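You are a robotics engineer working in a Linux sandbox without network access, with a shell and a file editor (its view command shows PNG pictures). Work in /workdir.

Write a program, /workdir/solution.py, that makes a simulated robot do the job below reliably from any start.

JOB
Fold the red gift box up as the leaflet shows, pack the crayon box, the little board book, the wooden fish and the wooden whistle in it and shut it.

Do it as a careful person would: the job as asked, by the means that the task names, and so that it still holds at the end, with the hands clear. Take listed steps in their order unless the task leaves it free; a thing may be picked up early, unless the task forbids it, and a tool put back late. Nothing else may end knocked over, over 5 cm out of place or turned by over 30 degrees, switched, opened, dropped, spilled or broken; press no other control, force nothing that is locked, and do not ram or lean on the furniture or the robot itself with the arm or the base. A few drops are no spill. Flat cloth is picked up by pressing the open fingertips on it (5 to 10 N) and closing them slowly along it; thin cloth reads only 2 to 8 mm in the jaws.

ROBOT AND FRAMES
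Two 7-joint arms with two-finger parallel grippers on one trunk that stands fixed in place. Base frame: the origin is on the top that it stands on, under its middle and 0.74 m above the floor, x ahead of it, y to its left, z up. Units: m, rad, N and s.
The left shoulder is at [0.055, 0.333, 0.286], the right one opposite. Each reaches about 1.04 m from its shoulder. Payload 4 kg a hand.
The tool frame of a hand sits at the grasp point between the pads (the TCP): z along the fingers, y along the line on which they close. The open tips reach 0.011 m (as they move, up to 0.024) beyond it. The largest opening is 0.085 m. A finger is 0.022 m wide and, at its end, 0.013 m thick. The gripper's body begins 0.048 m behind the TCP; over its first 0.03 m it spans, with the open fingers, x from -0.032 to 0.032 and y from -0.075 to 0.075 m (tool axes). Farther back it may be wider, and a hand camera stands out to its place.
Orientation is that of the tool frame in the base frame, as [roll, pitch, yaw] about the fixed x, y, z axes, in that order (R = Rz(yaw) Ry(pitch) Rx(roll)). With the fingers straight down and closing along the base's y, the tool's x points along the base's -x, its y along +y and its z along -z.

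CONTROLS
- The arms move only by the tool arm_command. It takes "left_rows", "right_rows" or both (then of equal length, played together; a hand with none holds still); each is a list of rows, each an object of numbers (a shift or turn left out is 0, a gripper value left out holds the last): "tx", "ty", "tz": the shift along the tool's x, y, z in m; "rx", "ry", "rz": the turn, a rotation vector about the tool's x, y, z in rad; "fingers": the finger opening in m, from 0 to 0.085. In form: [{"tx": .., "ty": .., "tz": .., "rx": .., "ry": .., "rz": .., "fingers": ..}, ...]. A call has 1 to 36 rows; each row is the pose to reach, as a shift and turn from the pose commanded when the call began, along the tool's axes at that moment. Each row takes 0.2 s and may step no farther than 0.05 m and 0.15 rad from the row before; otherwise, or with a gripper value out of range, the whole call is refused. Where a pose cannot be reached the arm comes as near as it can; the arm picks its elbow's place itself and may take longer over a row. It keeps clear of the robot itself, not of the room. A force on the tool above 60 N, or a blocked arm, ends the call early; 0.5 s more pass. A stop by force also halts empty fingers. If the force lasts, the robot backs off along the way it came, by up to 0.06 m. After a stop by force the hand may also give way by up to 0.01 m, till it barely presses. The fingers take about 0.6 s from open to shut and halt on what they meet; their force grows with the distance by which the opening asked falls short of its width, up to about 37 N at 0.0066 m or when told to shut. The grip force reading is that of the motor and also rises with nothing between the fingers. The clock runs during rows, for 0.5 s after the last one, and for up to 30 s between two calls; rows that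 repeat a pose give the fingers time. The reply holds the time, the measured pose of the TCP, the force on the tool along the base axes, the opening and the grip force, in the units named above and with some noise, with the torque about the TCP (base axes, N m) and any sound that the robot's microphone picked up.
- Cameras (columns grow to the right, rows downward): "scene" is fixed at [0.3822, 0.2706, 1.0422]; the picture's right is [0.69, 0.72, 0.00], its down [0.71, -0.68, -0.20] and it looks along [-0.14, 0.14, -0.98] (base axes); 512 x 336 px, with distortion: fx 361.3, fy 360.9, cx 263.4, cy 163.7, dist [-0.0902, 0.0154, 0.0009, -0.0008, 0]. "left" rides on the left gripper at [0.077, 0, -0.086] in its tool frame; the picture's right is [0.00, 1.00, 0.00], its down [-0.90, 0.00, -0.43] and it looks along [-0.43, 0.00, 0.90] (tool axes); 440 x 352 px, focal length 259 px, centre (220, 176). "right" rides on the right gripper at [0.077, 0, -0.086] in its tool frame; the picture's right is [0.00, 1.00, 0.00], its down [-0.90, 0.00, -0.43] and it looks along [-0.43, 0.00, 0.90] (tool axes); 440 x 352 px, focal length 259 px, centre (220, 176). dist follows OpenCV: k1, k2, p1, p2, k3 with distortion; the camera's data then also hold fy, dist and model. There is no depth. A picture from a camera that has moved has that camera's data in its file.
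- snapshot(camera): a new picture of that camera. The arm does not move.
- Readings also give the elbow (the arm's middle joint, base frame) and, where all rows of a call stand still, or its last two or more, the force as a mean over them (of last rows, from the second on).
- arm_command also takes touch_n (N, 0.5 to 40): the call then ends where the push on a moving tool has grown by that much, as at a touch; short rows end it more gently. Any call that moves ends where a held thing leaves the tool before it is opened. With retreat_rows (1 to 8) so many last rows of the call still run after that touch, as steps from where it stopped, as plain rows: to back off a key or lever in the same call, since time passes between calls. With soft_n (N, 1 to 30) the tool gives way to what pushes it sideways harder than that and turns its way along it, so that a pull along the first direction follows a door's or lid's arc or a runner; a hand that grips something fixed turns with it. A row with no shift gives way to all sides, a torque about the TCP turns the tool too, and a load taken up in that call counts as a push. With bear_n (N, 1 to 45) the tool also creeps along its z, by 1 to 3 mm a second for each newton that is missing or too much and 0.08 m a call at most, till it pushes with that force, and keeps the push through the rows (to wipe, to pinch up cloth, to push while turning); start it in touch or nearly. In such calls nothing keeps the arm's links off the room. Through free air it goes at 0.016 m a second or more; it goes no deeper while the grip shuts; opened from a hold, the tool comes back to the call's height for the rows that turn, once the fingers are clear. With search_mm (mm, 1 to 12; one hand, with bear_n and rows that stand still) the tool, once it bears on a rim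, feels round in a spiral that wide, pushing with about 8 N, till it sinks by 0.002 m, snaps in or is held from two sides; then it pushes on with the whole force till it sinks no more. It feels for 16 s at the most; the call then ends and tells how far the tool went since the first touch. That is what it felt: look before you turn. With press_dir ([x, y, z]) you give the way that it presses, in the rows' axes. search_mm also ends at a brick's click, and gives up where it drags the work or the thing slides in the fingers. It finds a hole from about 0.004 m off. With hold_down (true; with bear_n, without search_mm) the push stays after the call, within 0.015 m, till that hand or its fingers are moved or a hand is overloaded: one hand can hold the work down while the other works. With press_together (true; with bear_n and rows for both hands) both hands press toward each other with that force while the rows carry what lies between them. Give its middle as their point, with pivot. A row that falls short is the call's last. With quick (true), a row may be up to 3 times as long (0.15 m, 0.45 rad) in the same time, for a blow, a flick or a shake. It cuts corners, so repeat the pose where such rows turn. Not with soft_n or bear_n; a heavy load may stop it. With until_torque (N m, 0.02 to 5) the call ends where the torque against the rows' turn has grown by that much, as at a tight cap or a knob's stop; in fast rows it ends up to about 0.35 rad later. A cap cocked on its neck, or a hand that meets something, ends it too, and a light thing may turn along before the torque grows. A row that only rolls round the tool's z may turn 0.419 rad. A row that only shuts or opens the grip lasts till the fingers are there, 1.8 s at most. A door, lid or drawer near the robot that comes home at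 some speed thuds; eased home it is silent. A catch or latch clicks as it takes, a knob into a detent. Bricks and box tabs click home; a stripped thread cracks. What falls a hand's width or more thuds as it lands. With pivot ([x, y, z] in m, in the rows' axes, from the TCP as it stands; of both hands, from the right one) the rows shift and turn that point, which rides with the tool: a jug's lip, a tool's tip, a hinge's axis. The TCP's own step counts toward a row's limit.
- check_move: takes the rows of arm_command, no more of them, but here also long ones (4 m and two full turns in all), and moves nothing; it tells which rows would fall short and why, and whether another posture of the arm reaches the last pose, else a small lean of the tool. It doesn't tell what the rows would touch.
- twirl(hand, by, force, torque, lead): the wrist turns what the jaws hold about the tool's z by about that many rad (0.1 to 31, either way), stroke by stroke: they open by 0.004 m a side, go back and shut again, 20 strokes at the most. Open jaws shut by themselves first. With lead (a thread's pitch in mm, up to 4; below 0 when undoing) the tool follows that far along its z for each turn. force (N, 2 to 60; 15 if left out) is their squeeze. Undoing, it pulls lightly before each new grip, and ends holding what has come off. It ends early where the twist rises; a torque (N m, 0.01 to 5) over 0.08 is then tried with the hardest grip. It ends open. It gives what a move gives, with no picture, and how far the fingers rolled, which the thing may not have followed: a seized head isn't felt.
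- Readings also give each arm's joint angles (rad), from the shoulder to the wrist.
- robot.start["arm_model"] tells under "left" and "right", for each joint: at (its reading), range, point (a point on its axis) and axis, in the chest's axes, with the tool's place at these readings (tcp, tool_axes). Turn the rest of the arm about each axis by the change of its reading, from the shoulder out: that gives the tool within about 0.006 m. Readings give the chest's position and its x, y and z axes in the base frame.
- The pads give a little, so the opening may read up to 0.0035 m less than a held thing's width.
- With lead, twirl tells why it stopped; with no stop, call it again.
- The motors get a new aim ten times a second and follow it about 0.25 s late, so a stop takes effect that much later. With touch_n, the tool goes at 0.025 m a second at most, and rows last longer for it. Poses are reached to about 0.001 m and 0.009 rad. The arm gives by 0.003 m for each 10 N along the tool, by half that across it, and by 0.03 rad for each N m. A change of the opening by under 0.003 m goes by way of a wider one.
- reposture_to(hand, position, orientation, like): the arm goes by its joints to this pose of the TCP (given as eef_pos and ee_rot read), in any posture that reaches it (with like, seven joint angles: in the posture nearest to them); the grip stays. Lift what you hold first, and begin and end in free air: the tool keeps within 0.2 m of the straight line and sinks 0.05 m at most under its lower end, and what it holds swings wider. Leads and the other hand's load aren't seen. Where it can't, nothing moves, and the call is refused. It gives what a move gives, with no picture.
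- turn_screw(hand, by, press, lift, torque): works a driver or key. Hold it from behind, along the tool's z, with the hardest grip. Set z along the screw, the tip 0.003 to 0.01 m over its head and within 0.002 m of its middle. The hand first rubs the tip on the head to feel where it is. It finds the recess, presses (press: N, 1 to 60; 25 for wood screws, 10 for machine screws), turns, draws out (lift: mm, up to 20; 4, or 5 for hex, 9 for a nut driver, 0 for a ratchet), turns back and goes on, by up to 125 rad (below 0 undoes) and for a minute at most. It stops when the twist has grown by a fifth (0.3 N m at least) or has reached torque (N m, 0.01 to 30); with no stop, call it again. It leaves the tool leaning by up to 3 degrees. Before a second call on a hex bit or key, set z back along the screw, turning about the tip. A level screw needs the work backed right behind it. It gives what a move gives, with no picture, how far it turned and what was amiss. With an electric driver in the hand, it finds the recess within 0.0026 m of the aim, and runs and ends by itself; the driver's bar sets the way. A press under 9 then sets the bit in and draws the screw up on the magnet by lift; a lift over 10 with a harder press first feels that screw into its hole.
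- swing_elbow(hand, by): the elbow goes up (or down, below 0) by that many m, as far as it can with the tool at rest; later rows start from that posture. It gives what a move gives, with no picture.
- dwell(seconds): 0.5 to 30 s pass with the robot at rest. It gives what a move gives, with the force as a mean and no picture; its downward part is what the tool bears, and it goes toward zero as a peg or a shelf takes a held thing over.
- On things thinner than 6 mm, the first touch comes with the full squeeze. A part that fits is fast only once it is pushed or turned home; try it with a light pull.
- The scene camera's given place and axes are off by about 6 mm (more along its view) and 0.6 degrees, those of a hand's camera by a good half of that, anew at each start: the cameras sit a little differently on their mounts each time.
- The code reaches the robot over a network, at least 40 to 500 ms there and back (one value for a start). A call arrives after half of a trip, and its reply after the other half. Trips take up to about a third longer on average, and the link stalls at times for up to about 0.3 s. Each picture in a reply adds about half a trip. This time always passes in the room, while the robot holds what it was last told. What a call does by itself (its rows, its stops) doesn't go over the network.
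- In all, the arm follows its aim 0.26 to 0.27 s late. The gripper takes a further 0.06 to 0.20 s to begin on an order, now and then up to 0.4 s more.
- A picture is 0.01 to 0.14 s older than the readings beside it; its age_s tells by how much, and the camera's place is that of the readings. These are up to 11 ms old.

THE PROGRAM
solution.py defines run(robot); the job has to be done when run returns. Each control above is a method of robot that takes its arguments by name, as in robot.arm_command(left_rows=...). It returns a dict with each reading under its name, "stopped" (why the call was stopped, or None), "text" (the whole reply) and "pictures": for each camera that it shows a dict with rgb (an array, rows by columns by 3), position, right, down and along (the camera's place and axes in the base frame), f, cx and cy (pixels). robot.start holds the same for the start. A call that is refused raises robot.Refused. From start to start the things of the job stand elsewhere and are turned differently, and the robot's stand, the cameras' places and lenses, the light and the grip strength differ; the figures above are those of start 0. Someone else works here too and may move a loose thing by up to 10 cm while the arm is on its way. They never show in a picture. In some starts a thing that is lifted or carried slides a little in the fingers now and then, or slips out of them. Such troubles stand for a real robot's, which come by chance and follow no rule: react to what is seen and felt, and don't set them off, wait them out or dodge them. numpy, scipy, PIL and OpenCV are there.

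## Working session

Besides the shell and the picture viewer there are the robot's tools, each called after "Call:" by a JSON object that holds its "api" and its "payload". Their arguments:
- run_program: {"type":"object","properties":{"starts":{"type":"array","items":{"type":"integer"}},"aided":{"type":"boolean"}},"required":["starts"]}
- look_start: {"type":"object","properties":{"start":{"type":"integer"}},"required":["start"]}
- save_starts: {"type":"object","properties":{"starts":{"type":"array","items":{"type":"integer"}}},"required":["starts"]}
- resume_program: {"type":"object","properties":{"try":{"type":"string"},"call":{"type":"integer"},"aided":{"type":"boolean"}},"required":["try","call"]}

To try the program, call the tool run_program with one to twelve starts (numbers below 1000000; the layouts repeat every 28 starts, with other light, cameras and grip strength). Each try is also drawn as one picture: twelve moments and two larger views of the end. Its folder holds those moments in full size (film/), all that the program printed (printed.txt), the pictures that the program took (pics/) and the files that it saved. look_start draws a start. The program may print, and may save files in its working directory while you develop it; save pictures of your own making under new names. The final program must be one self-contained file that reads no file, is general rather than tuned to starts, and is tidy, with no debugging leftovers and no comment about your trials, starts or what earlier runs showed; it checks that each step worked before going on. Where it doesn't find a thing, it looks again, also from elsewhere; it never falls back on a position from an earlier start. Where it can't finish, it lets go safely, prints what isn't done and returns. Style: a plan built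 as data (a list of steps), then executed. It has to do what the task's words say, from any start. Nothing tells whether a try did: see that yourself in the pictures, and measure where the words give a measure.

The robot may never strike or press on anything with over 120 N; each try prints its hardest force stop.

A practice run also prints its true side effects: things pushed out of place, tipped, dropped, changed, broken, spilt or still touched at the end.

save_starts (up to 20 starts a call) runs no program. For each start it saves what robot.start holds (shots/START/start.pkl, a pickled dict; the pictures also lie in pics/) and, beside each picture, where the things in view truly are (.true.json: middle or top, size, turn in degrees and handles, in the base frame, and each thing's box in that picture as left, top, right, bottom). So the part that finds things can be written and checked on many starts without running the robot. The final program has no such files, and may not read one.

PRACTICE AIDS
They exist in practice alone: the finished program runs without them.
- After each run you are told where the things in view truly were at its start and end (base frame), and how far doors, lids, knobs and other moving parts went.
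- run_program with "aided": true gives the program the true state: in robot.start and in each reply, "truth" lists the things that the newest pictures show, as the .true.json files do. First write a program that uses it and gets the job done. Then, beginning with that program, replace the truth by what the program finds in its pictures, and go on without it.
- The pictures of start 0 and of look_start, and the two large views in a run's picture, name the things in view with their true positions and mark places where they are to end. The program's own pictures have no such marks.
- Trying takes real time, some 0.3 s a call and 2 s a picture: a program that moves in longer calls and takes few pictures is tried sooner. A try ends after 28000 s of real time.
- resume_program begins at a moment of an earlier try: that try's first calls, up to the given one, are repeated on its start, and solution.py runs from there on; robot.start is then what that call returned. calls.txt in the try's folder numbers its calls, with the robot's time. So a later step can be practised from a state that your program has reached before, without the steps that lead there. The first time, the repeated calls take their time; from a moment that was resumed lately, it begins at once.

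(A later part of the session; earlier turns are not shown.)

View /workdir/v/a.png

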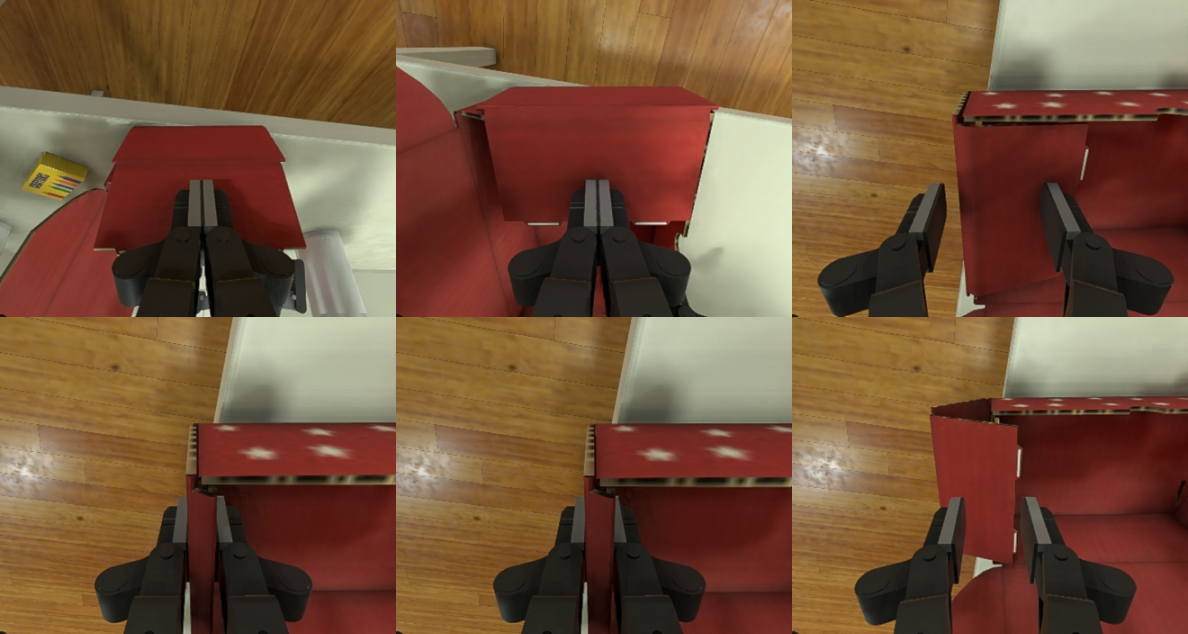

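```bash
cd /workdir && wc -l parts/*.py && cat solution.py && cat harness.py
```

```text
  161 parts/1_geometry.py
   91 parts/2_card.py
   87 parts/3_arm.py
  145 parts/4_body.py
  175 parts/5_sight.py
   76 parts/6_room.py
  256 parts/7_strokes.py
  221 parts/8_planner.py
  443 parts/9a_job.py
   48 parts/9b_plan.py
 1703 total
import sys; sys.path.insert(0,'/workdir')
from harness import *
def run(robot):
    job,spy=begin(robot,'046_start24/state_4.pkl'); spy.n=205
    e=job.eyes; e.place=P=Place(0.2763,-0.0351,8.7756); e.note(); b=job.body
    b.aim={h:b.pose(h) for h in HANDS}; b.aim['left']=opened(b.aim['left'],0.0)
    f=job.planner.folding(P.numbers[None],PLAN[5].methods)[1][0]; print(f.worker)
    b.move('left',[opened(raised(P.pose(f.hold.way[1]),-0.002),0.0)])
    verbose(job,('row','rwt','riw','bw','fw','rbe','rfe'))
    w='right'; st=f.strokes[0]; b.travel(w,P.pose(st[0].way[0]),job.room); off=np.zeros(3)
    for k,m in enumerate(st):
        way=[shifted(p,off*(1,1,np.clip(1.7-p.p[2]/0.035,0,1))) for p in P.way(m.way)]
        if k==2: b.move(w,way[:9],m.amount); b.picture(w); way=way[9:]
        if m.verb=='edge': off=job.feel_edge(w,way[0],m.amount)
        elif m.verb=='stay': b.wait(m.amount)
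        else:
            for p in way: b.move(w,[p],m.amount)
        if k in (2,3,4,6): b.picture(w)
    b.picture(w)
"""dev wrapper: logs to log.txt in the run folder, saves state_<step>.pkl for resuming"""
import sys,time,pickle,traceback,builtins
sys.path.insert(0,'/workdir')
import gift as G
from gift import *
np.set_printoptions(precision=4,suppress=True,linewidth=220)
NAMES={'crayon box':'crayon box','board book':'little board book','wooden fish':'wooden fish','wooden whistle':'wooden whistle'}
LOG=None; SPY=None
def log(*a):
    LOG.write(f'[{SPY.n}] '+' '.join(str(x) for x in a)+'\n'); LOG.flush()
def short(k): return ''.join(w[0] for w in k.split()) if isinstance(k,str) else ('r' if k[1]>0 else 'l')+''.join(w[0] for w in k[0].split())
def angs(A): return ' '.join(f'{short(k)}={v:.0f}' for k,v in A.items() if abs(v)>2.5)
class Spy:
    def __init__(s,robot,n=0):
        s.r=robot; s.start=robot.start; s.Refused=robot.Refused; s.n=n; s.T={}; s.note(robot.start); s.npic=0
    def note(s,r):
        for t in (r.get('truth') or []): s.T[t['name'].replace('red gift box ','')]=t
    def __getattr__(s,name):
        def f(**k):
            r=getattr(s.r,name)(**k); s.n+=1; s.note(r)
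            if name=='snapshot': s.npic+=1
            if r.get('stopped') and 'touch_n' not in k: log('   STOP',r['stopped'][:110])
            for l in r['text'].split('\n'):
                if 'short' in l: log('   SHORT',l[:220])
                if 'heard' in l: log('   SOUND',l[:100])
            return r
        return f
    def place(s,near=None):
        if 'red gift box' not in s.T: return None
        b=s.T['red gift box']; y=b['yaw']
        if near is not None and abs(wrap(y-near.numbers[2]))>90: y+=180
        return Place(*b['centre'][:2],y)
    def now(s): return ' '.join(''.join(w[0] for w in n.split())+'=%d'%round(t['now']) for n,t in s.T.items() if 'now' in t and abs(t['now'])>2.5)
    def err(s,P):
        T=s.place(P)
        return '' if T is None else 'err(u,v,yaw) %.1f %.1f %.1f'%(*(1000*T.local(P.p)[:2]),wrap(P.numbers[2]-T.numbers[2]))
def after(cls,name,say):
    f=getattr(cls,name)
    def g(self,*a,**k):
        t=time.process_time(); r=f(self,*a,**k); m=say(self,r,*a)
        if m is not None: log(' ',name,m,'(%.1fs)'%(time.process_time()-t))
        return r
    setattr(cls,name,g)
def toyerr(name,P):
    t=SPY.T.get(NAMES[name])
    if P is None: return f'{name} none'
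    return f'{name} {P.numbers}'+('' if t is None else ' err %.1f %.1f yaw %.0f'%(*(1000*P.local(vec(*t['centre']))[:2]),wrap(2*(P.numbers[2]-t['yaw']))/2))
def hook():
    G.print=lambda *a: (log('PRINT',*a),builtins.print(*a))
    after(Eyes,'look',lambda e,r,*a: f'{e.place.numbers} {SPY.err(e.place)} | {angs(r)} | TRUE {SPY.now()}')
    after(Eyes,'survey',lambda e,r: f'{e.place.numbers} {SPY.err(e.place)} sides {[(round(float(np.degrees(np.arctan2(o[1],o[0])))),round(float(d),3)) for o,d in e.room.sides]}')
    after(Eyes,'spot_toy',lambda e,r,p,name,*a: toyerr(name,r)+' scores %s'%np.round(SCORES[-2:],2))
    after(Eyes,'still_there',lambda e,r,h: f'{r} {MIS[-1]}')
    after(Planner,'destination',lambda p,r,*a: '%.2f '%r[0]+' ; '.join(f'{h} {len(pl)} -> {pl[-1].numbers}' for h,_,pl in r[1]))
    after(Planner,'drawing',lambda p,r,*a: f'{r[0]:.2f} {r[1]} lean {np.degrees(np.arccos(-r[2][1].R[2,2])):.0f} by {r[3]}')
    after(Eyes,'toy_in_box',lambda e,r,n: f'{n} {None if r is None else r.numbers} score {SCORES[-1]:.2f} true '+(str(SPY.place(e.place).local(vec(*SPY.T[NAMES[n]]["centre"]))) if NAMES[n] in SPY.T else ''))
    after(Job,'holds',lambda j,r,h,n: f'{r} {j.body.opening(h):.4f}')
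    after(Job,'feel_edge',lambda j,r,*a: 1000*r)
    after(Job,'nip',lambda j,r,h: f'{h} {j.body.opening(h):.4f}')
    def chosen(j,r,states,rate):
        here=j.eyes.place.numbers[None]
        return f'{here[0]} {r[0]} cost {rate(here)[0][0]:.2f} lying {j.planner.lying(here,states)[0]:.2f}'
    after(Job,'bring_box',chosen)
    st,mm,fc=G.search_toy,G.mismatch,G.fit_card
    def search_toy(*a,**k):
        r=st(*a,**k); SCORES.append(r[1]); return r
    def mismatch(*a):
        r=mm(*a); MIS.append(int(r)); return r
    def fit(p,pl,A,*a,**k):
        r=fc(p,pl,A,*a,**k); log('      fit q=%.2f mis=%d'%(r[2],mm(p,*r[:2])),r[0].numbers,angs(r[1])); return r
    G.search_toy,G.mismatch,G.fit_card=search_toy,mismatch,fit
SCORES=[];MIS=[]
KEEP=('lens','place','angles','toys','overview','ours')
def save(job,name):
    e=job.eyes; pickle.dump(({k:getattr(e,k) for k in KEEP},e.room.__dict__,job.body.aim,SPY.n,SPY.T),open(name,'wb'))
def restore(job,path):
    d,room,aim,n,T=pickle.load(open(path,'rb')); job.eyes.__dict__.update(d); job.room.__dict__.update(room); job.body.aim=aim; SPY.n=n; SPY.T={**T,**SPY.T}
def begin(robot,state=None):
    global LOG,SPY
    LOG=open('log.txt','w'); SPY=Spy(robot); hook()
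    if state and 'arm_model' not in robot.start:
        SPY.start=dict(pickle.load(open('/workdir/shots/0/start.pkl','rb')),**robot.start)
    job=Job(SPY)
    if state: restore(job,'/workdir/runs/'+state)
    return job,SPY
def steps(job,first=0,last=99):
    for k,step in list(enumerate(G.PLAN))[first:last+1]:
        t=time.process_time(); log('STEP',k,step.name)
        try: ok=G.carry_out(job,step)
        except Exception: log(traceback.format_exc()); raise
        log('END',k,ok,'cpu %.0f'%(time.process_time()-t),'pics',SPY.npic,'t %.0f'%job.body.last['time_s'])
        if not ok: print('FAILED at',k,step.name); return False
        save(job,f'state_{k}.pkl')
    return True
def verbose(job,names=None):
    b=job.body; f=b.play
    def play(hand,poses,**o):
        r=f(hand,poses,**o); P=job.eyes.place; p=b.pose(hand); tip=P.local(p.p+p.R[:,2]*reach(p.opening))
        now=' '.join(w for w in SPY.now().split() if names is None or w.split('=')[0] in names)
        t=SPY.T.get('red gift box')
        log('    ',hand[0],'tip',np.round(1000*tip,1),'o %.1f'%(1000*b.opening(hand)),'F',np.round(b.force(hand)@P.R,0),'Fo',np.round(b.force(other(hand))@P.R,0),now,SPY.err(P),t and t['tilt']); return r
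    b.play=play
```

```bash
cd /workdir && cat parts/1_geometry.py parts/2_card.py
```

```text
"""Fold the red gift box, pack the four toys in it and shut it.

The box is described in its own frame: u to its right, v toward its lid, z up from the table.
Lengths are in metres and angles in degrees unless a name or a comment says otherwise.
"""
from collections import namedtuple

import cv2
import numpy as np
from scipy import ndimage
from scipy.sparse import csr_matrix
from scipy.sparse.csgraph import dijkstra
from scipy.spatial import cKDTree
from scipy.spatial.transform import Rotation

# ------------------------------------------------------------------------------------------------ geometry
X, Y, Z = np.eye(3)
HANDS = ("left", "right")
OPEN = 0.085
Pose = namedtuple("Pose", "p R opening")


class Failed(Exception):
    """Something could not be done."""


def vec(*numbers):
    return np.array(numbers, float)


def norm(v):
    return np.linalg.norm(v, axis=-1)


def unit(v):
    return v / np.maximum(norm(v), 1e-12)[..., None]


def cos(degrees):
    return np.cos(np.radians(degrees))


def sin(degrees):
    return np.sin(np.radians(degrees))


def wrap(degrees):
    return (degrees + 180.0) % 360.0 - 180.0


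def heading(degrees):
    return vec(cos(degrees), sin(degrees), 0)


def matrix(vectors):
    """The rotations of rotation vectors (..., 3) in rad."""
    vectors = np.array(vectors, float)
    return Rotation.from_rotvec(vectors.reshape(-1, 3)).as_matrix().reshape(*vectors.shape, 3)


def rotvec(R):
    return Rotation.from_matrix(R).as_rotvec()


def turn(axis, degrees):
    return matrix(np.radians(degrees)[..., None] * axis)


def other(hand):
    return HANDS[1 - HANDS.index(hand)]


def tool(camera_side, toward=X, lean=0.0):
    """Tool axes: the fingers down, the camera on the given side, the wrist then leaned toward a direction."""
    return turn(unit(np.cross(Z, toward)), lean) @ np.stack([camera_side, np.cross(-Z, camera_side), -Z], 1)


def reach(opening):
    """How far the fingertips stand out beyond the TCP."""
    return np.sqrt(0.057 ** 2 - (opening / 2 - 0.0058) ** 2) - 0.0328


def tips(point, R, opening=0.0, edge=0):
    """The pose with the middle of the fingertips, or their edge on the tool's +x or -x side, at a point."""
    return Pose(point - R @ vec(0.011 * edge, 0, reach(opening)), R, opening)


def shifted(pose, by):
    return pose._replace(p=pose.p + by)


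def raised(pose, by=0.08):
    return shifted(pose, by * Z)


def drawn_back(pose, by):
    return shifted(pose, -by * pose.R[:, 2])


def opened(pose, opening):
    return pose._replace(opening=opening)


def spun(way):
    """The same way with the camera on the other side."""
    return [pose._replace(R=pose.R * vec(-1, -1, 1)) for pose in way]


def arrays(way):
    return np.array([pose.p for pose in way]), np.array([pose.R for pose in way])


def densify(way, step=0.045, angle=0.135):
    """The poses along a way after its first, no farther apart than a step and an angle (rad)."""
    poses = []
    for a, b in zip(way, way[1:]):
        twist = rotvec(a.R.T @ b.R)
        count = max(1, int(np.ceil(max(norm(b.p - a.p) / step, norm(twist) / angle))))
        poses += [Pose(a.p + (b.p - a.p) * t, a.R @ matrix(twist * t), b.opening) for t in np.arange(1, count + 1) / count]
    return poses


def thinned(way, step, angle):
    """A way without the poses that lie within a step and an angle (rad) of the one before."""
    kept = way[:1]
    for pose in way[1:-1]:
        if norm(pose.p - kept[-1].p) > step or norm(rotvec(kept[-1].R.T @ pose.R)) > angle:
            kept.append(pose)
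    return kept + way[1:][-1:]


class Place:
    """A frame on the table: a thing's middle and its turn."""

    def __init__(self, x, y, yaw):
        self.numbers = vec(x, y, wrap(yaw))
        self.p, self.R = vec(x, y, 0), turn(Z, yaw)

    def point(self, local):
        return local @ self.R.T + self.p

    def local(self, point):
        return (point - self.p) @ self.R

    def pose(self, pose):
        return Pose(self.point(pose.p), self.R @ pose.R, pose.opening)

    def way(self, poses):
        return [self.pose(pose) for pose in poses]


def at_places(places, points):
    """Points (n, 3) of a thing's frame in the base frame, for each of its places (m, 3)."""
    return points @ np.swapaxes(turn(Z, places[:, 2]), 1, 2) + (places * vec(1, 1, 0))[:, None]


def way_at_places(places, way):
    P, R = arrays(way)
    return at_places(places, P), turn(Z, places[:, 2])[:, None] @ R


# ------------------------------------------------------------------------------------------------ the things
THICK = 0.003
SIDES = (1, -1)
Panel = namedtuple("Panel", "parent hinge axis outline")


def card_panels():
    """The flat card in mm: for each panel its parent, a point on its crease, the way it runs from there, its outline."""
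    def mirrored(half):
        return half + [(-u, v) for u, v in half[::-1]]

    panels = {
        "base": (None, (0, 0), Y, mirrored([(98.2, -59), (98.2, 59)])),
        "front": ("base", (0, -59), -Y, mirrored([(0.1, -107), (7, -109), (13, -117.4), (95, -117.4), (95, -59)])),
        "back": ("base", (0, 59), Y, mirrored([(95, 59), (95, 118)])),
        "lid": ("back", (0, 118), Y, mirrored([(87, 118), (87, 232)])),
        "tuck": ("lid", (0, 232), Y, mirrored([(82, 232), (82, 268), (74.5, 280), (63, 285.3)]))}
    ear = [(95, 62), (149.5, 62), (149.5, 99.5), (126, 113.5), (95, 115)]
    for s in SIDES:
        for name, parent, outline in (
                ("front ear", "front", [(u, -v) for u, v in ear]),
                ("back ear", "back", ear),
                ("wing", "lid", [(87, 121), (104, 128), (121, 144.5), (136.7, 171), (136.7, 208.5), (87, 226)]),
                ("outer", "base", [(98.2, -59.5), (157.2, -59.5), (157.2, 59.5), (98.2, 59.5)]),
                ("top", ("outer", s), [(157.2, -55), (164.2, -55), (164.2, 55), (157.2, 55)]),
                ("inner", ("top", s), [(164.2, -55), (221.3, -53), (221.3, 53), (164.2, 55)])):
            panels[name, s] = parent, (s * outline[0][0], 0), s * X, [(s * u, v) for u, v in outline]
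    return {name: Panel(parent, vec(*hinge, 1.5) / 1000, np.cross(run, Z), np.pad(outline, ((0, 0), (0, 1))) / 1000)
            for name, (parent, hinge, run, outline) in panels.items()}


def rim(outline, spacing):
    """Points along a flat outline, and the outward normal at each."""
    points, normals = [], []
    ahead = np.roll(outline, -1, 0)
    sense = np.sign(np.cross(outline, ahead)[:, 2].sum())
    for a, b in zip(outline, ahead):
        count = int(np.ceil(norm(b - a) / spacing))
        points += [a + (b - a) * (k + 0.5) / count for k in range(count)]
        normals += [sense * np.cross(unit(b - a), Z)] * count
    return np.array(points), np.array(normals)


def surface(outline, spacing):
    """Points spread evenly over a flat outline."""
    low, high = outline.min(0), outline.max(0)
    counts = np.ceil((high - low)[:2] / spacing).astype(int)
    cells = np.indices(counts).reshape(2, -1).T
    points = low[:2] + (cells + 0.5) / counts * (high - low)[:2]
    inside = [cv2.pointPolygonTest(np.float32(outline[:, :2]), tuple(point), False) >= 0 for point in points]
    return np.pad(points[inside], ((0, 0), (0, 1)))


CARD = card_panels()
CREASES = [name for name in CARD if name != "base"]
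RIMS = {name: rim(panel.outline, 0.007) for name, panel in CARD.items()}
SURFACES = {name: surface(panel.outline, 0.02) for name, panel in CARD.items()}


def folded(angles):
    """Each panel's turn and shift in the box's frame, with the creases bent by these angles."""
    bends = matrix([CARD[name].axis * np.radians(angles.get(name, 0.0)) for name in CREASES])
    frames = {"base": (np.eye(3), np.zeros(3))}
    for name, bend in zip(CREASES, bends):
        R, p = frames[CARD[name].parent]
        frames[name] = R @ bend, R @ (CARD[name].hinge - bend @ CARD[name].hinge) + p
    return frames


def card_points(angles, rims=True):
    """Points on the folded card in the box's frame."""
    return np.concatenate([(np.r_[SURFACES[name], RIMS[name][0][::2]] if rims else SURFACES[name]) @ R.T + p
                           for name, (R, p) in folded(angles).items()])


TOY_HEIGHT = 0.017
Toy = namedtuple("Toy", "hues outline width")


def toy(hues, half):
    """A toy by its range of hues and half of its outline in mm: x along it, y across it, 0 where it is gripped."""
    outline = np.pad(half + [(x, -y) for x, y in half[::-1]], ((0, 0), (0, 1))) / 1000
    return Toy(hues, outline, 2 * outline[:, 1].max())


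TOYS = {"crayon box": toy((38, 62), [(-39, 23), (39, 23)]),
        "board book": toy((190, 240), [(-27, 27), (27, 27)]),
        "wooden fish": toy((13, 35), [(-39, 14), (-24, 6), (-12, 15), (2, 18), (15, 15), (27, 4)]),
        "wooden whistle": toy((95, 170), [(-41, 10), (41, 10)])}
```

```bash
cd /workdir && cat parts/7_strokes.py
```

```text
# ------------------------------------------------------------------------------------------------ strokes
# A stroke is a list of moves of the working hand, in the box's frame. Creases spring back, so each is bent well past
# its place and held there. A way of doing a fold offers several holds for the other hand and several variants of
# each stroke; which of them suit the arms depends on where the box lies.
Move = namedtuple("Move", "verb way amount")
Method = namedtuple("Method", "holds strokes")
NIP = Move("nip", [], None)
HOLD = Move("hold", [], None)
LID_HINGE, LID_LENGTH = vec(0, 0.062, 0.0605), 0.114


def go(way, step=0.045):
    return Move("go", way, step)


def stay(seconds):
    return Move("stay", [], seconds)


def poses_of(stroke):
    return [pose for move in stroke for pose in move.way]


def blend(x, xs, *tables):
    return [np.interp(x, xs, table) for table in tables]


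def pinch_hold(u, camera, lean=0, down=0.0):
    """The front wall in the jaws."""
    pose = opened(tips(vec(u, -0.059, 0.024), tool(camera * X, np.sign(u) * X, lean)), 0.034)
    return Move("pinch", [drawn_back(pose, 0.11), pose], down)


def pinch_holds(side, spots, down=0.0):
    return [pinch_hold(-side * u, camera, lean, down) for camera in SIDES for u, lean in spots]


def press_hold(point, camera_side, toward, lean, newtons):
    """The open fingertips pressed on flat card."""
    pose = tips(point + (THICK + 0.011 * sin(lean)) * Z, tool(camera_side, toward, lean), 0.06)
    return Move("press", [raised(pose, 0.12), pose], newtons)


def beside(crease, out, camera, far, high, lean=0.0):
    """The shut fingertips' inner edge so far out from a crease and so high."""
    return tips(crease + far * out + high * Z, tool(camera * out, out, lean), edge=-camera)


def behind(hinge, out, fold, radius, angle, R, half_width=0.00625):
    """The shut fingertips on the back of a panel that has turned by an angle from one direction toward another."""
    push = fold * cos(angle) - out * sin(angle)
    standoff = 0.0015 + abs(0.011 * R[:, 0] @ push) + abs(half_width * R[:, 1] @ push)
    return tips(hinge + radius * (out * cos(angle) + fold * sin(angle)) - standoff * push, R)


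def find_edge(crease, out, camera, length, droop):
    """Come down next to a flat flap and feel for the table and for the flap's edge."""
    start = beside(crease, out, camera, length + 0.009, 0.012)
    return [go([raised(start), start]), Move("edge", [beside(crease, out, camera, length, 0)], droop)]


def bent_over(crease, out, radius, angle, lean, camera=1):
    return beside(crease, out, camera, radius * cos(angle) + 0.0015 * sin(angle), radius * sin(angle) + 0.0015 * (1 - cos(angle)), lean)


def front_wall(u):
    """Lift the edge by pressing on it, get behind the wall and push it far over."""
    crease = vec(u, -0.059, 0)

    def stroke(camera, lean):
        lift = [(0.0485 * cos(a), 0.06 * sin(a), 0) for a in (0, 5, 10, 20, 35)] + [(0.03, 0.038, 0), (0.015, 0.043, 0), (0.0015, 0.047, 8)]
        over = [bent_over(crease, -Y, 0.047, a, np.interp(a, [90, 150], [8, lean]), camera) for a in range(90, 151, 10)]
        return [*find_edge(crease, -Y, camera, 0.0584, 0.004), go([beside(crease, -Y, camera, *spot) for spot in lift], 0.004),
                go(over[1:]), stay(25), go(over[::-1] + [beside(crease, -Y, camera, 0.02, z) for z in (0.05, 0.11)])]

    holds = [press_hold(vec(u, 0.035 + 0.035 * abs(cos(a)), 0), camera * heading(a), heading(a), lean, 38)
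             for a in range(0, 181, 30) for camera in SIDES for lean in (0, 15, 30)]
    return Method(holds, [[stroke(1, 20), stroke(1, 32), stroke(-1, 32)]])


def back_wall(side):
    """Lift the lid by the edge of its tuck flap, slide down its back and push the wall far over."""
    crease, middle = vec(side * 0.05, 0.059, 0), vec(0, 0.059, 0)
    lift = [(0.2263 - np.interp(a, [0, 20], [0.003, 0.005]), a, np.interp(a, [0, 40, 70], [0, 10, 35])) for a in range(0, 71, 5)]
    lift += [(0.2, a, np.interp(a, [70, 120], [35, 10])) for a in range(70, 121, 10)]
    lift = [beside(crease, Y, 1, r * cos(a), r * sin(a), lean) for r, a, lean in lift]
    over = [bent_over(middle, Y, r, a, 10) for r, a in ((0.1, 116), (0.048, 116), (0.048, 126), (0.048, 138), (0.048, 150))]
    away = [beside(middle, Y, 1, far, high, 25) for far, high in ((0.03, 0.05), (0.08, 0.08), (0.1, 0.15))]
    stroke = [*find_edge(crease, Y, 1, 0.2263, 0.007), go(lift[:15], 0.02), go(lift[15:] + over), stay(25), go(over[:0:-1] + away)]
    return Method([press_hold(vec(side * 0.185, 0, 0), camera * X, side * X, 15, 30) for camera in SIDES], [[stroke]])


def ears(side):
    """Push the back ear and the front ear of one side round toward each other."""
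    def sideways(angle):
        return heading(angle) * vec(side, 1, 1)

    def back(a):
        camera, lean, toward = blend(a, [-25, 0, 30, 60, 90, 120, 155], [-25, -30, -40, -60, -80, -90, -90],
                                     [40, 35, 30, 24, 19, 19, 22], [-25, -35, -55, -80, -90, -90, -90])
        R = tool(sideways(camera), sideways(toward), lean)
        return behind(vec(side * 0.095, 0.059, 0.03), side * X, -Y, np.interp(a, [0, 60], [0.049, 0.04]), a, R)

    def front(a):
        return behind(vec(side * 0.095, -0.059, 0.042), side * X, Y, 0.036, a, tool(-Y), 0.014)

    def stroke(way):
        start, end = shifted(way[0], vec(side * 0.03, 0, 0.01)), shifted(way[7], vec(side * 0.03, 0, 0.02))
        return [go([raised(start, 0.05), start] + way), stay(10), go(way[:6:-1] + [end, raised(end, 0.04)])]

    return Method(pinch_holds(side, [(0.06, 0), (0.06, 10)]), [[stroke([back(a) for a in np.linspace(-25, 155, 13)])],
                                                               [stroke([front(a) for a in np.linspace(-35, 155, 13)])]])


def side_wall(side):
    """Lift the side flap, push its inner wall over the ears, roll it down in the jaws and slide its tabs home."""
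    crease, out = vec(side * 0.0982, 0, 0), side * X

    def jaws(*spans):
        return [tips(vec(side * (inner + outer) / 2, -0.015, z), tool(-Y), outer - inner) for inner, outer, z in spans]

    def stroke(camera):
        lift = [(0.1231 - np.interp(a, [0, 20], [0.003, 0.004]), a, np.interp(a, [0, 40, 70], [0, 8, 30])) for a in range(0, 71, 10)]
        way = [beside(crease, out, camera, r * cos(a), r * sin(a), lean) for r, a, lean in lift + [(0.102, 70, 30), (0.102, 80, 30)]]
        way += [behind(vec(side * 0.095, 0, 0.06), out, Z, 0.042, a, tool(camera * out, out, np.interp(a, [90, 150], [22, 0])))
                for a in range(95, 171, 15)]
        return [*find_edge(crease, out, camera, 0.1231, 0.004), go(way, 0.02),
                go(jaws((0.058, 0.058, 0.068), (0.058, 0.075, 0.068), (0.058, 0.092, 0.068), (0.058, 0.108, 0.068),
                        (0.058, 0.108, 0.055)), 0.01),
                go(jaws((0.058, 0.1005, 0.046), (0.06, 0.1005, 0.034), (0.064, 0.1005, 0.022), (0.07, 0.1005, 0.014),
                        (0.077, 0.1, 0.012), (0.084, 0.1, 0.012)), 0.004),
                go(jaws((0.0945, 0.0955, 0.012))), stay(3), go(jaws((0.0915, 0.0985, 0.012))),
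                Move("click", jaws((0.0915, 0.0985, 0.003)), 0.003), go(jaws((0.08, 0.11, 0.012))), go(jaws((0.08, 0.11, 0.1)))]

    return Method(pinch_holds(side, [(0.06, 0), (0.06, 10)], 0.002), [[stroke(camera) for camera in SIDES]])


def twisting(way, keep):
    """Nip a flap from above, turn it along a way and let go part of the way back."""
    start, end = opened(way[0], 0.04), opened(way[keep], 0.04)
    return [go([drawn_back(start, 0.06), start]), NIP, go(way), go(way[:keep - 1:-1]), go([end]), go([drawn_back(end, 0.05)])]


def wing(side):
    """Break the wing's crease by a twist, then squeeze the wing flat on the lid with the jaws from the side."""
    def twist(pitch):
        hinge, turns = vec(side * 0.087, 0.06, 0.136), turn(Z, -side * np.linspace(0, 100, 11))
        return [tips(hinge + T @ vec(side * 0.031, 0, 0), T @ tool(side * X, side * X, pitch)) for T in turns]

    def jaws(*spots):
        R = tool(-side * X, side * X, 45)
        return [tips(vec(side * (0.087 + out), 0.062 + front + opening / 2, z), R, opening, 1) for out, front, z, opening in spots]

    inward = jaws((0.07, -0.018, 0.15, 0.045), (0.05, -0.018, 0.112, 0.045), (0.028, -0.024, 0.112, 0.045), (0.012, -0.033, 0.112, 0.045),
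                  (-0.006, -0.034, 0.112, 0.045), (-0.018, -0.027, 0.112, 0.033), (-0.024, -0.016, 0.112, 0.019),
                  (-0.024, -0.0075, 0.112, 0.009))
    outward = jaws((-0.02, -0.062, 0.112, 0.075), (0.05, -0.062, 0.16, 0.075))
    squeezes = [[go(flip(inward), 0.008), stay(8), go(flip(outward))] for flip in (list, spun)]
    return Method(pinch_holds(side, [(0.025, 10), (0.025, 20), (0.04, 10)], 0.0015),
                  [[twisting(twist(15), 7), twisting(spun(twist(30)), 7)], squeezes])


def on_lid(u, lid, radius):
    """A point on the outer face of the lid when it has swung forward by an angle."""
    return vec(u, np.interp(lid, [0, 30], [0.063, 0.0585]), LID_HINGE[2]) + turn(X, lid) @ vec(0, 0.0015, radius)


def on_tuck(u, lid, tuck, depth):
    return on_lid(u, lid, LID_LENGTH) - turn(X, lid) @ vec(0, 0.0015, 0) + turn(X, lid + tuck) @ vec(0, 0.0015, depth)


def spanning(camera, rear, front, opening):
    """Open jaws with one fingertip at each point."""
    lean = np.degrees(np.arctan2(rear[2] - front[2], rear[1] - front[1]))
    return tips((rear + front) / 2, tool(camera * X, -Y, lean), opening)


def astride(u, camera, lid, tuck, depth, opening):
    """Open jaws over the ridge between the lid and its tuck flap: one fingertip on each."""
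    front, foot, up = on_tuck(u, lid, tuck, depth), on_lid(u, lid, 0), turn(X, lid) @ Z
    radius = (front - foot) @ up
    radius -= np.sqrt(max(opening ** 2 - norm(front - foot - radius * up) ** 2, 0))
    return spanning(camera, foot + radius * up, front, opening)


def pushing_tuck(u, camera, angles):
    return [tips(on_tuck(u, -6, tuck, 0.034) + 0.018 * Y, tool(camera * X), 0.036) for tuck in angles]


def tuck_flap(side):
    """Break the tuck flap's crease by a twist, then bend it down between the open fingertips."""
    def twist(camera, lean):
        turns = [(turn(X, 2 - 13 * t), turn(X, 2 + 65 * t)) for t in np.linspace(0, 1, 9)]
        return [tips(LID_HINGE + side * 0.035 * X + LID_LENGTH * lid @ Z + 0.018 * tuck @ Z, tuck @ tool(camera * X, X, side * lean))
                for lid, tuck in turns]

    def bend(camera):
        way = pushing_tuck(side * 0.03, camera, (20, 40, 60, 80, 95))
        deep = [astride(side * 0.03, camera, -4, tuck, depth, 0.036) for tuck, depth in ((112, 0.0345), (120, 0.0335))]
        return [go([raised(way[0], 0.04)] + way + deep, 0.008), stay(5), go([way[3], way[2], raised(way[2], 0.05)], 0.01)]

    return Method(pinch_holds(side, [(0.06, 0), (0.06, 10)], 0.0015),
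                  [[twisting(twist(camera, lean), 5) for camera in SIDES for lean in (0, 25)], [bend(camera) for camera in SIDES]])


def lid():
    """Swing the lid down with its tuck flap kept bent, so that it enters the box, while the other hand backs the box."""
    def stroke(camera):
        take = pushing_tuck(0, camera, (60, 80, 95))
        take += [astride(0, camera, angle, 112, 0.0345, 0.036) for angle in (-4, 0, 15)]
        swing = [astride(0, camera, *spot) for spot in ((30, 112, 0.036, 0.042), (42, 113, 0.035, 0.05), (52, 114, 0.034, 0.05),
                                                        (60, 114, 0.033, 0.05), (66, 113, 0.032, 0.05), (72, 110, 0.03, 0.05))]
        shut = [spanning(camera, on_lid(0, angle, 0.064), on_lid(0, angle, 0.064) - opening * turn(X, dip) @ Y, opening)
                for angle, opening, dip in ((73, 0.062, 5), (74, 0.075, 0), (80, 0.075, 0), (85, 0.075, 0), (90, 0.075, 0), (93, 0.075, 0))]
        return [go([raised(take[0], 0.04)] + take, 0.008), HOLD, go(swing, 0.008), go(shut[:1], 0.008), go(shut[1:2], 0.008),
                go(shut[2:], 0.005), stay(10), go([raised(shut[-1], 0.01)], 0.005), go([raised(shut[-1])])]

    stop = tips(vec(0, 0.061, 0.045), tool(Y, Y, 40), 0.06, -1)
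    return Method([Move("stop", [shifted(stop, vec(0, 0.06, 0.02)), stop], None)], [[stroke(camera) for camera in SIDES]])


Slot = namedtuple("Slot", "u v yaws lean")
SLOTS = {"crayon box": Slot(-0.052, 0.006, [-90], 15), "board book": Slot(0.005, 0.02, [-90], 15),
         "wooden fish": Slot(0.057, 0.019, [-90], 15), "wooden whistle": Slot(0.022, -0.03, [0, 180], 0)}
TOY_BOUNDS = vec(-0.081, -0.048), vec(0.081, 0.056)  # within these the toys leave room for the wings and the tuck flap
Grasp = namedtuple("Grasp", "name turn")


def grasps(name):
    square = np.ptp(TOYS[name].outline[:, 0]) < TOYS[name].width + 0.005
    return [Grasp(name, angle) for angle in range(0, 360, 90 if square else 180)]


def grasp_way(grasp):
    """From above to the grip on a toy, in the toy's frame."""
    width, R = TOYS[grasp.name].width, turn(Z, grasp.turn) @ tool(X, X, SLOTS[grasp.name].lean)
    pose = opened(tips(0.009 * Z, R, width), min(width + 0.024, OPEN))
    return [drawn_back(pose, 0.1), pose]


def slot_ways(grasp):
    """The ways from above the box to a toy on its floor, in the box's frame."""
    slot, outline, ways = SLOTS[grasp.name], TOYS[grasp.name].outline, []
    for yaw in slot.yaws:
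        middle = turn(Z, yaw - grasp.turn) @ (outline.min(0) + outline.max(0)) / 2
        pose = raised(Place(slot.u - middle[0], slot.v - middle[1], yaw - grasp.turn).pose(grasp_way(grasp)[1]), THICK)
        ways.append([raised(pose, 0.085), pose])
    return ways


def on_toy(toward, camera, lean):
    """From above to the shut fingertips on a toy's top."""
    pose = tips(TOY_HEIGHT * Z, tool(camera * toward, toward, lean), edge=camera)
    return [drawn_back(pose, 0.08), pose]
```

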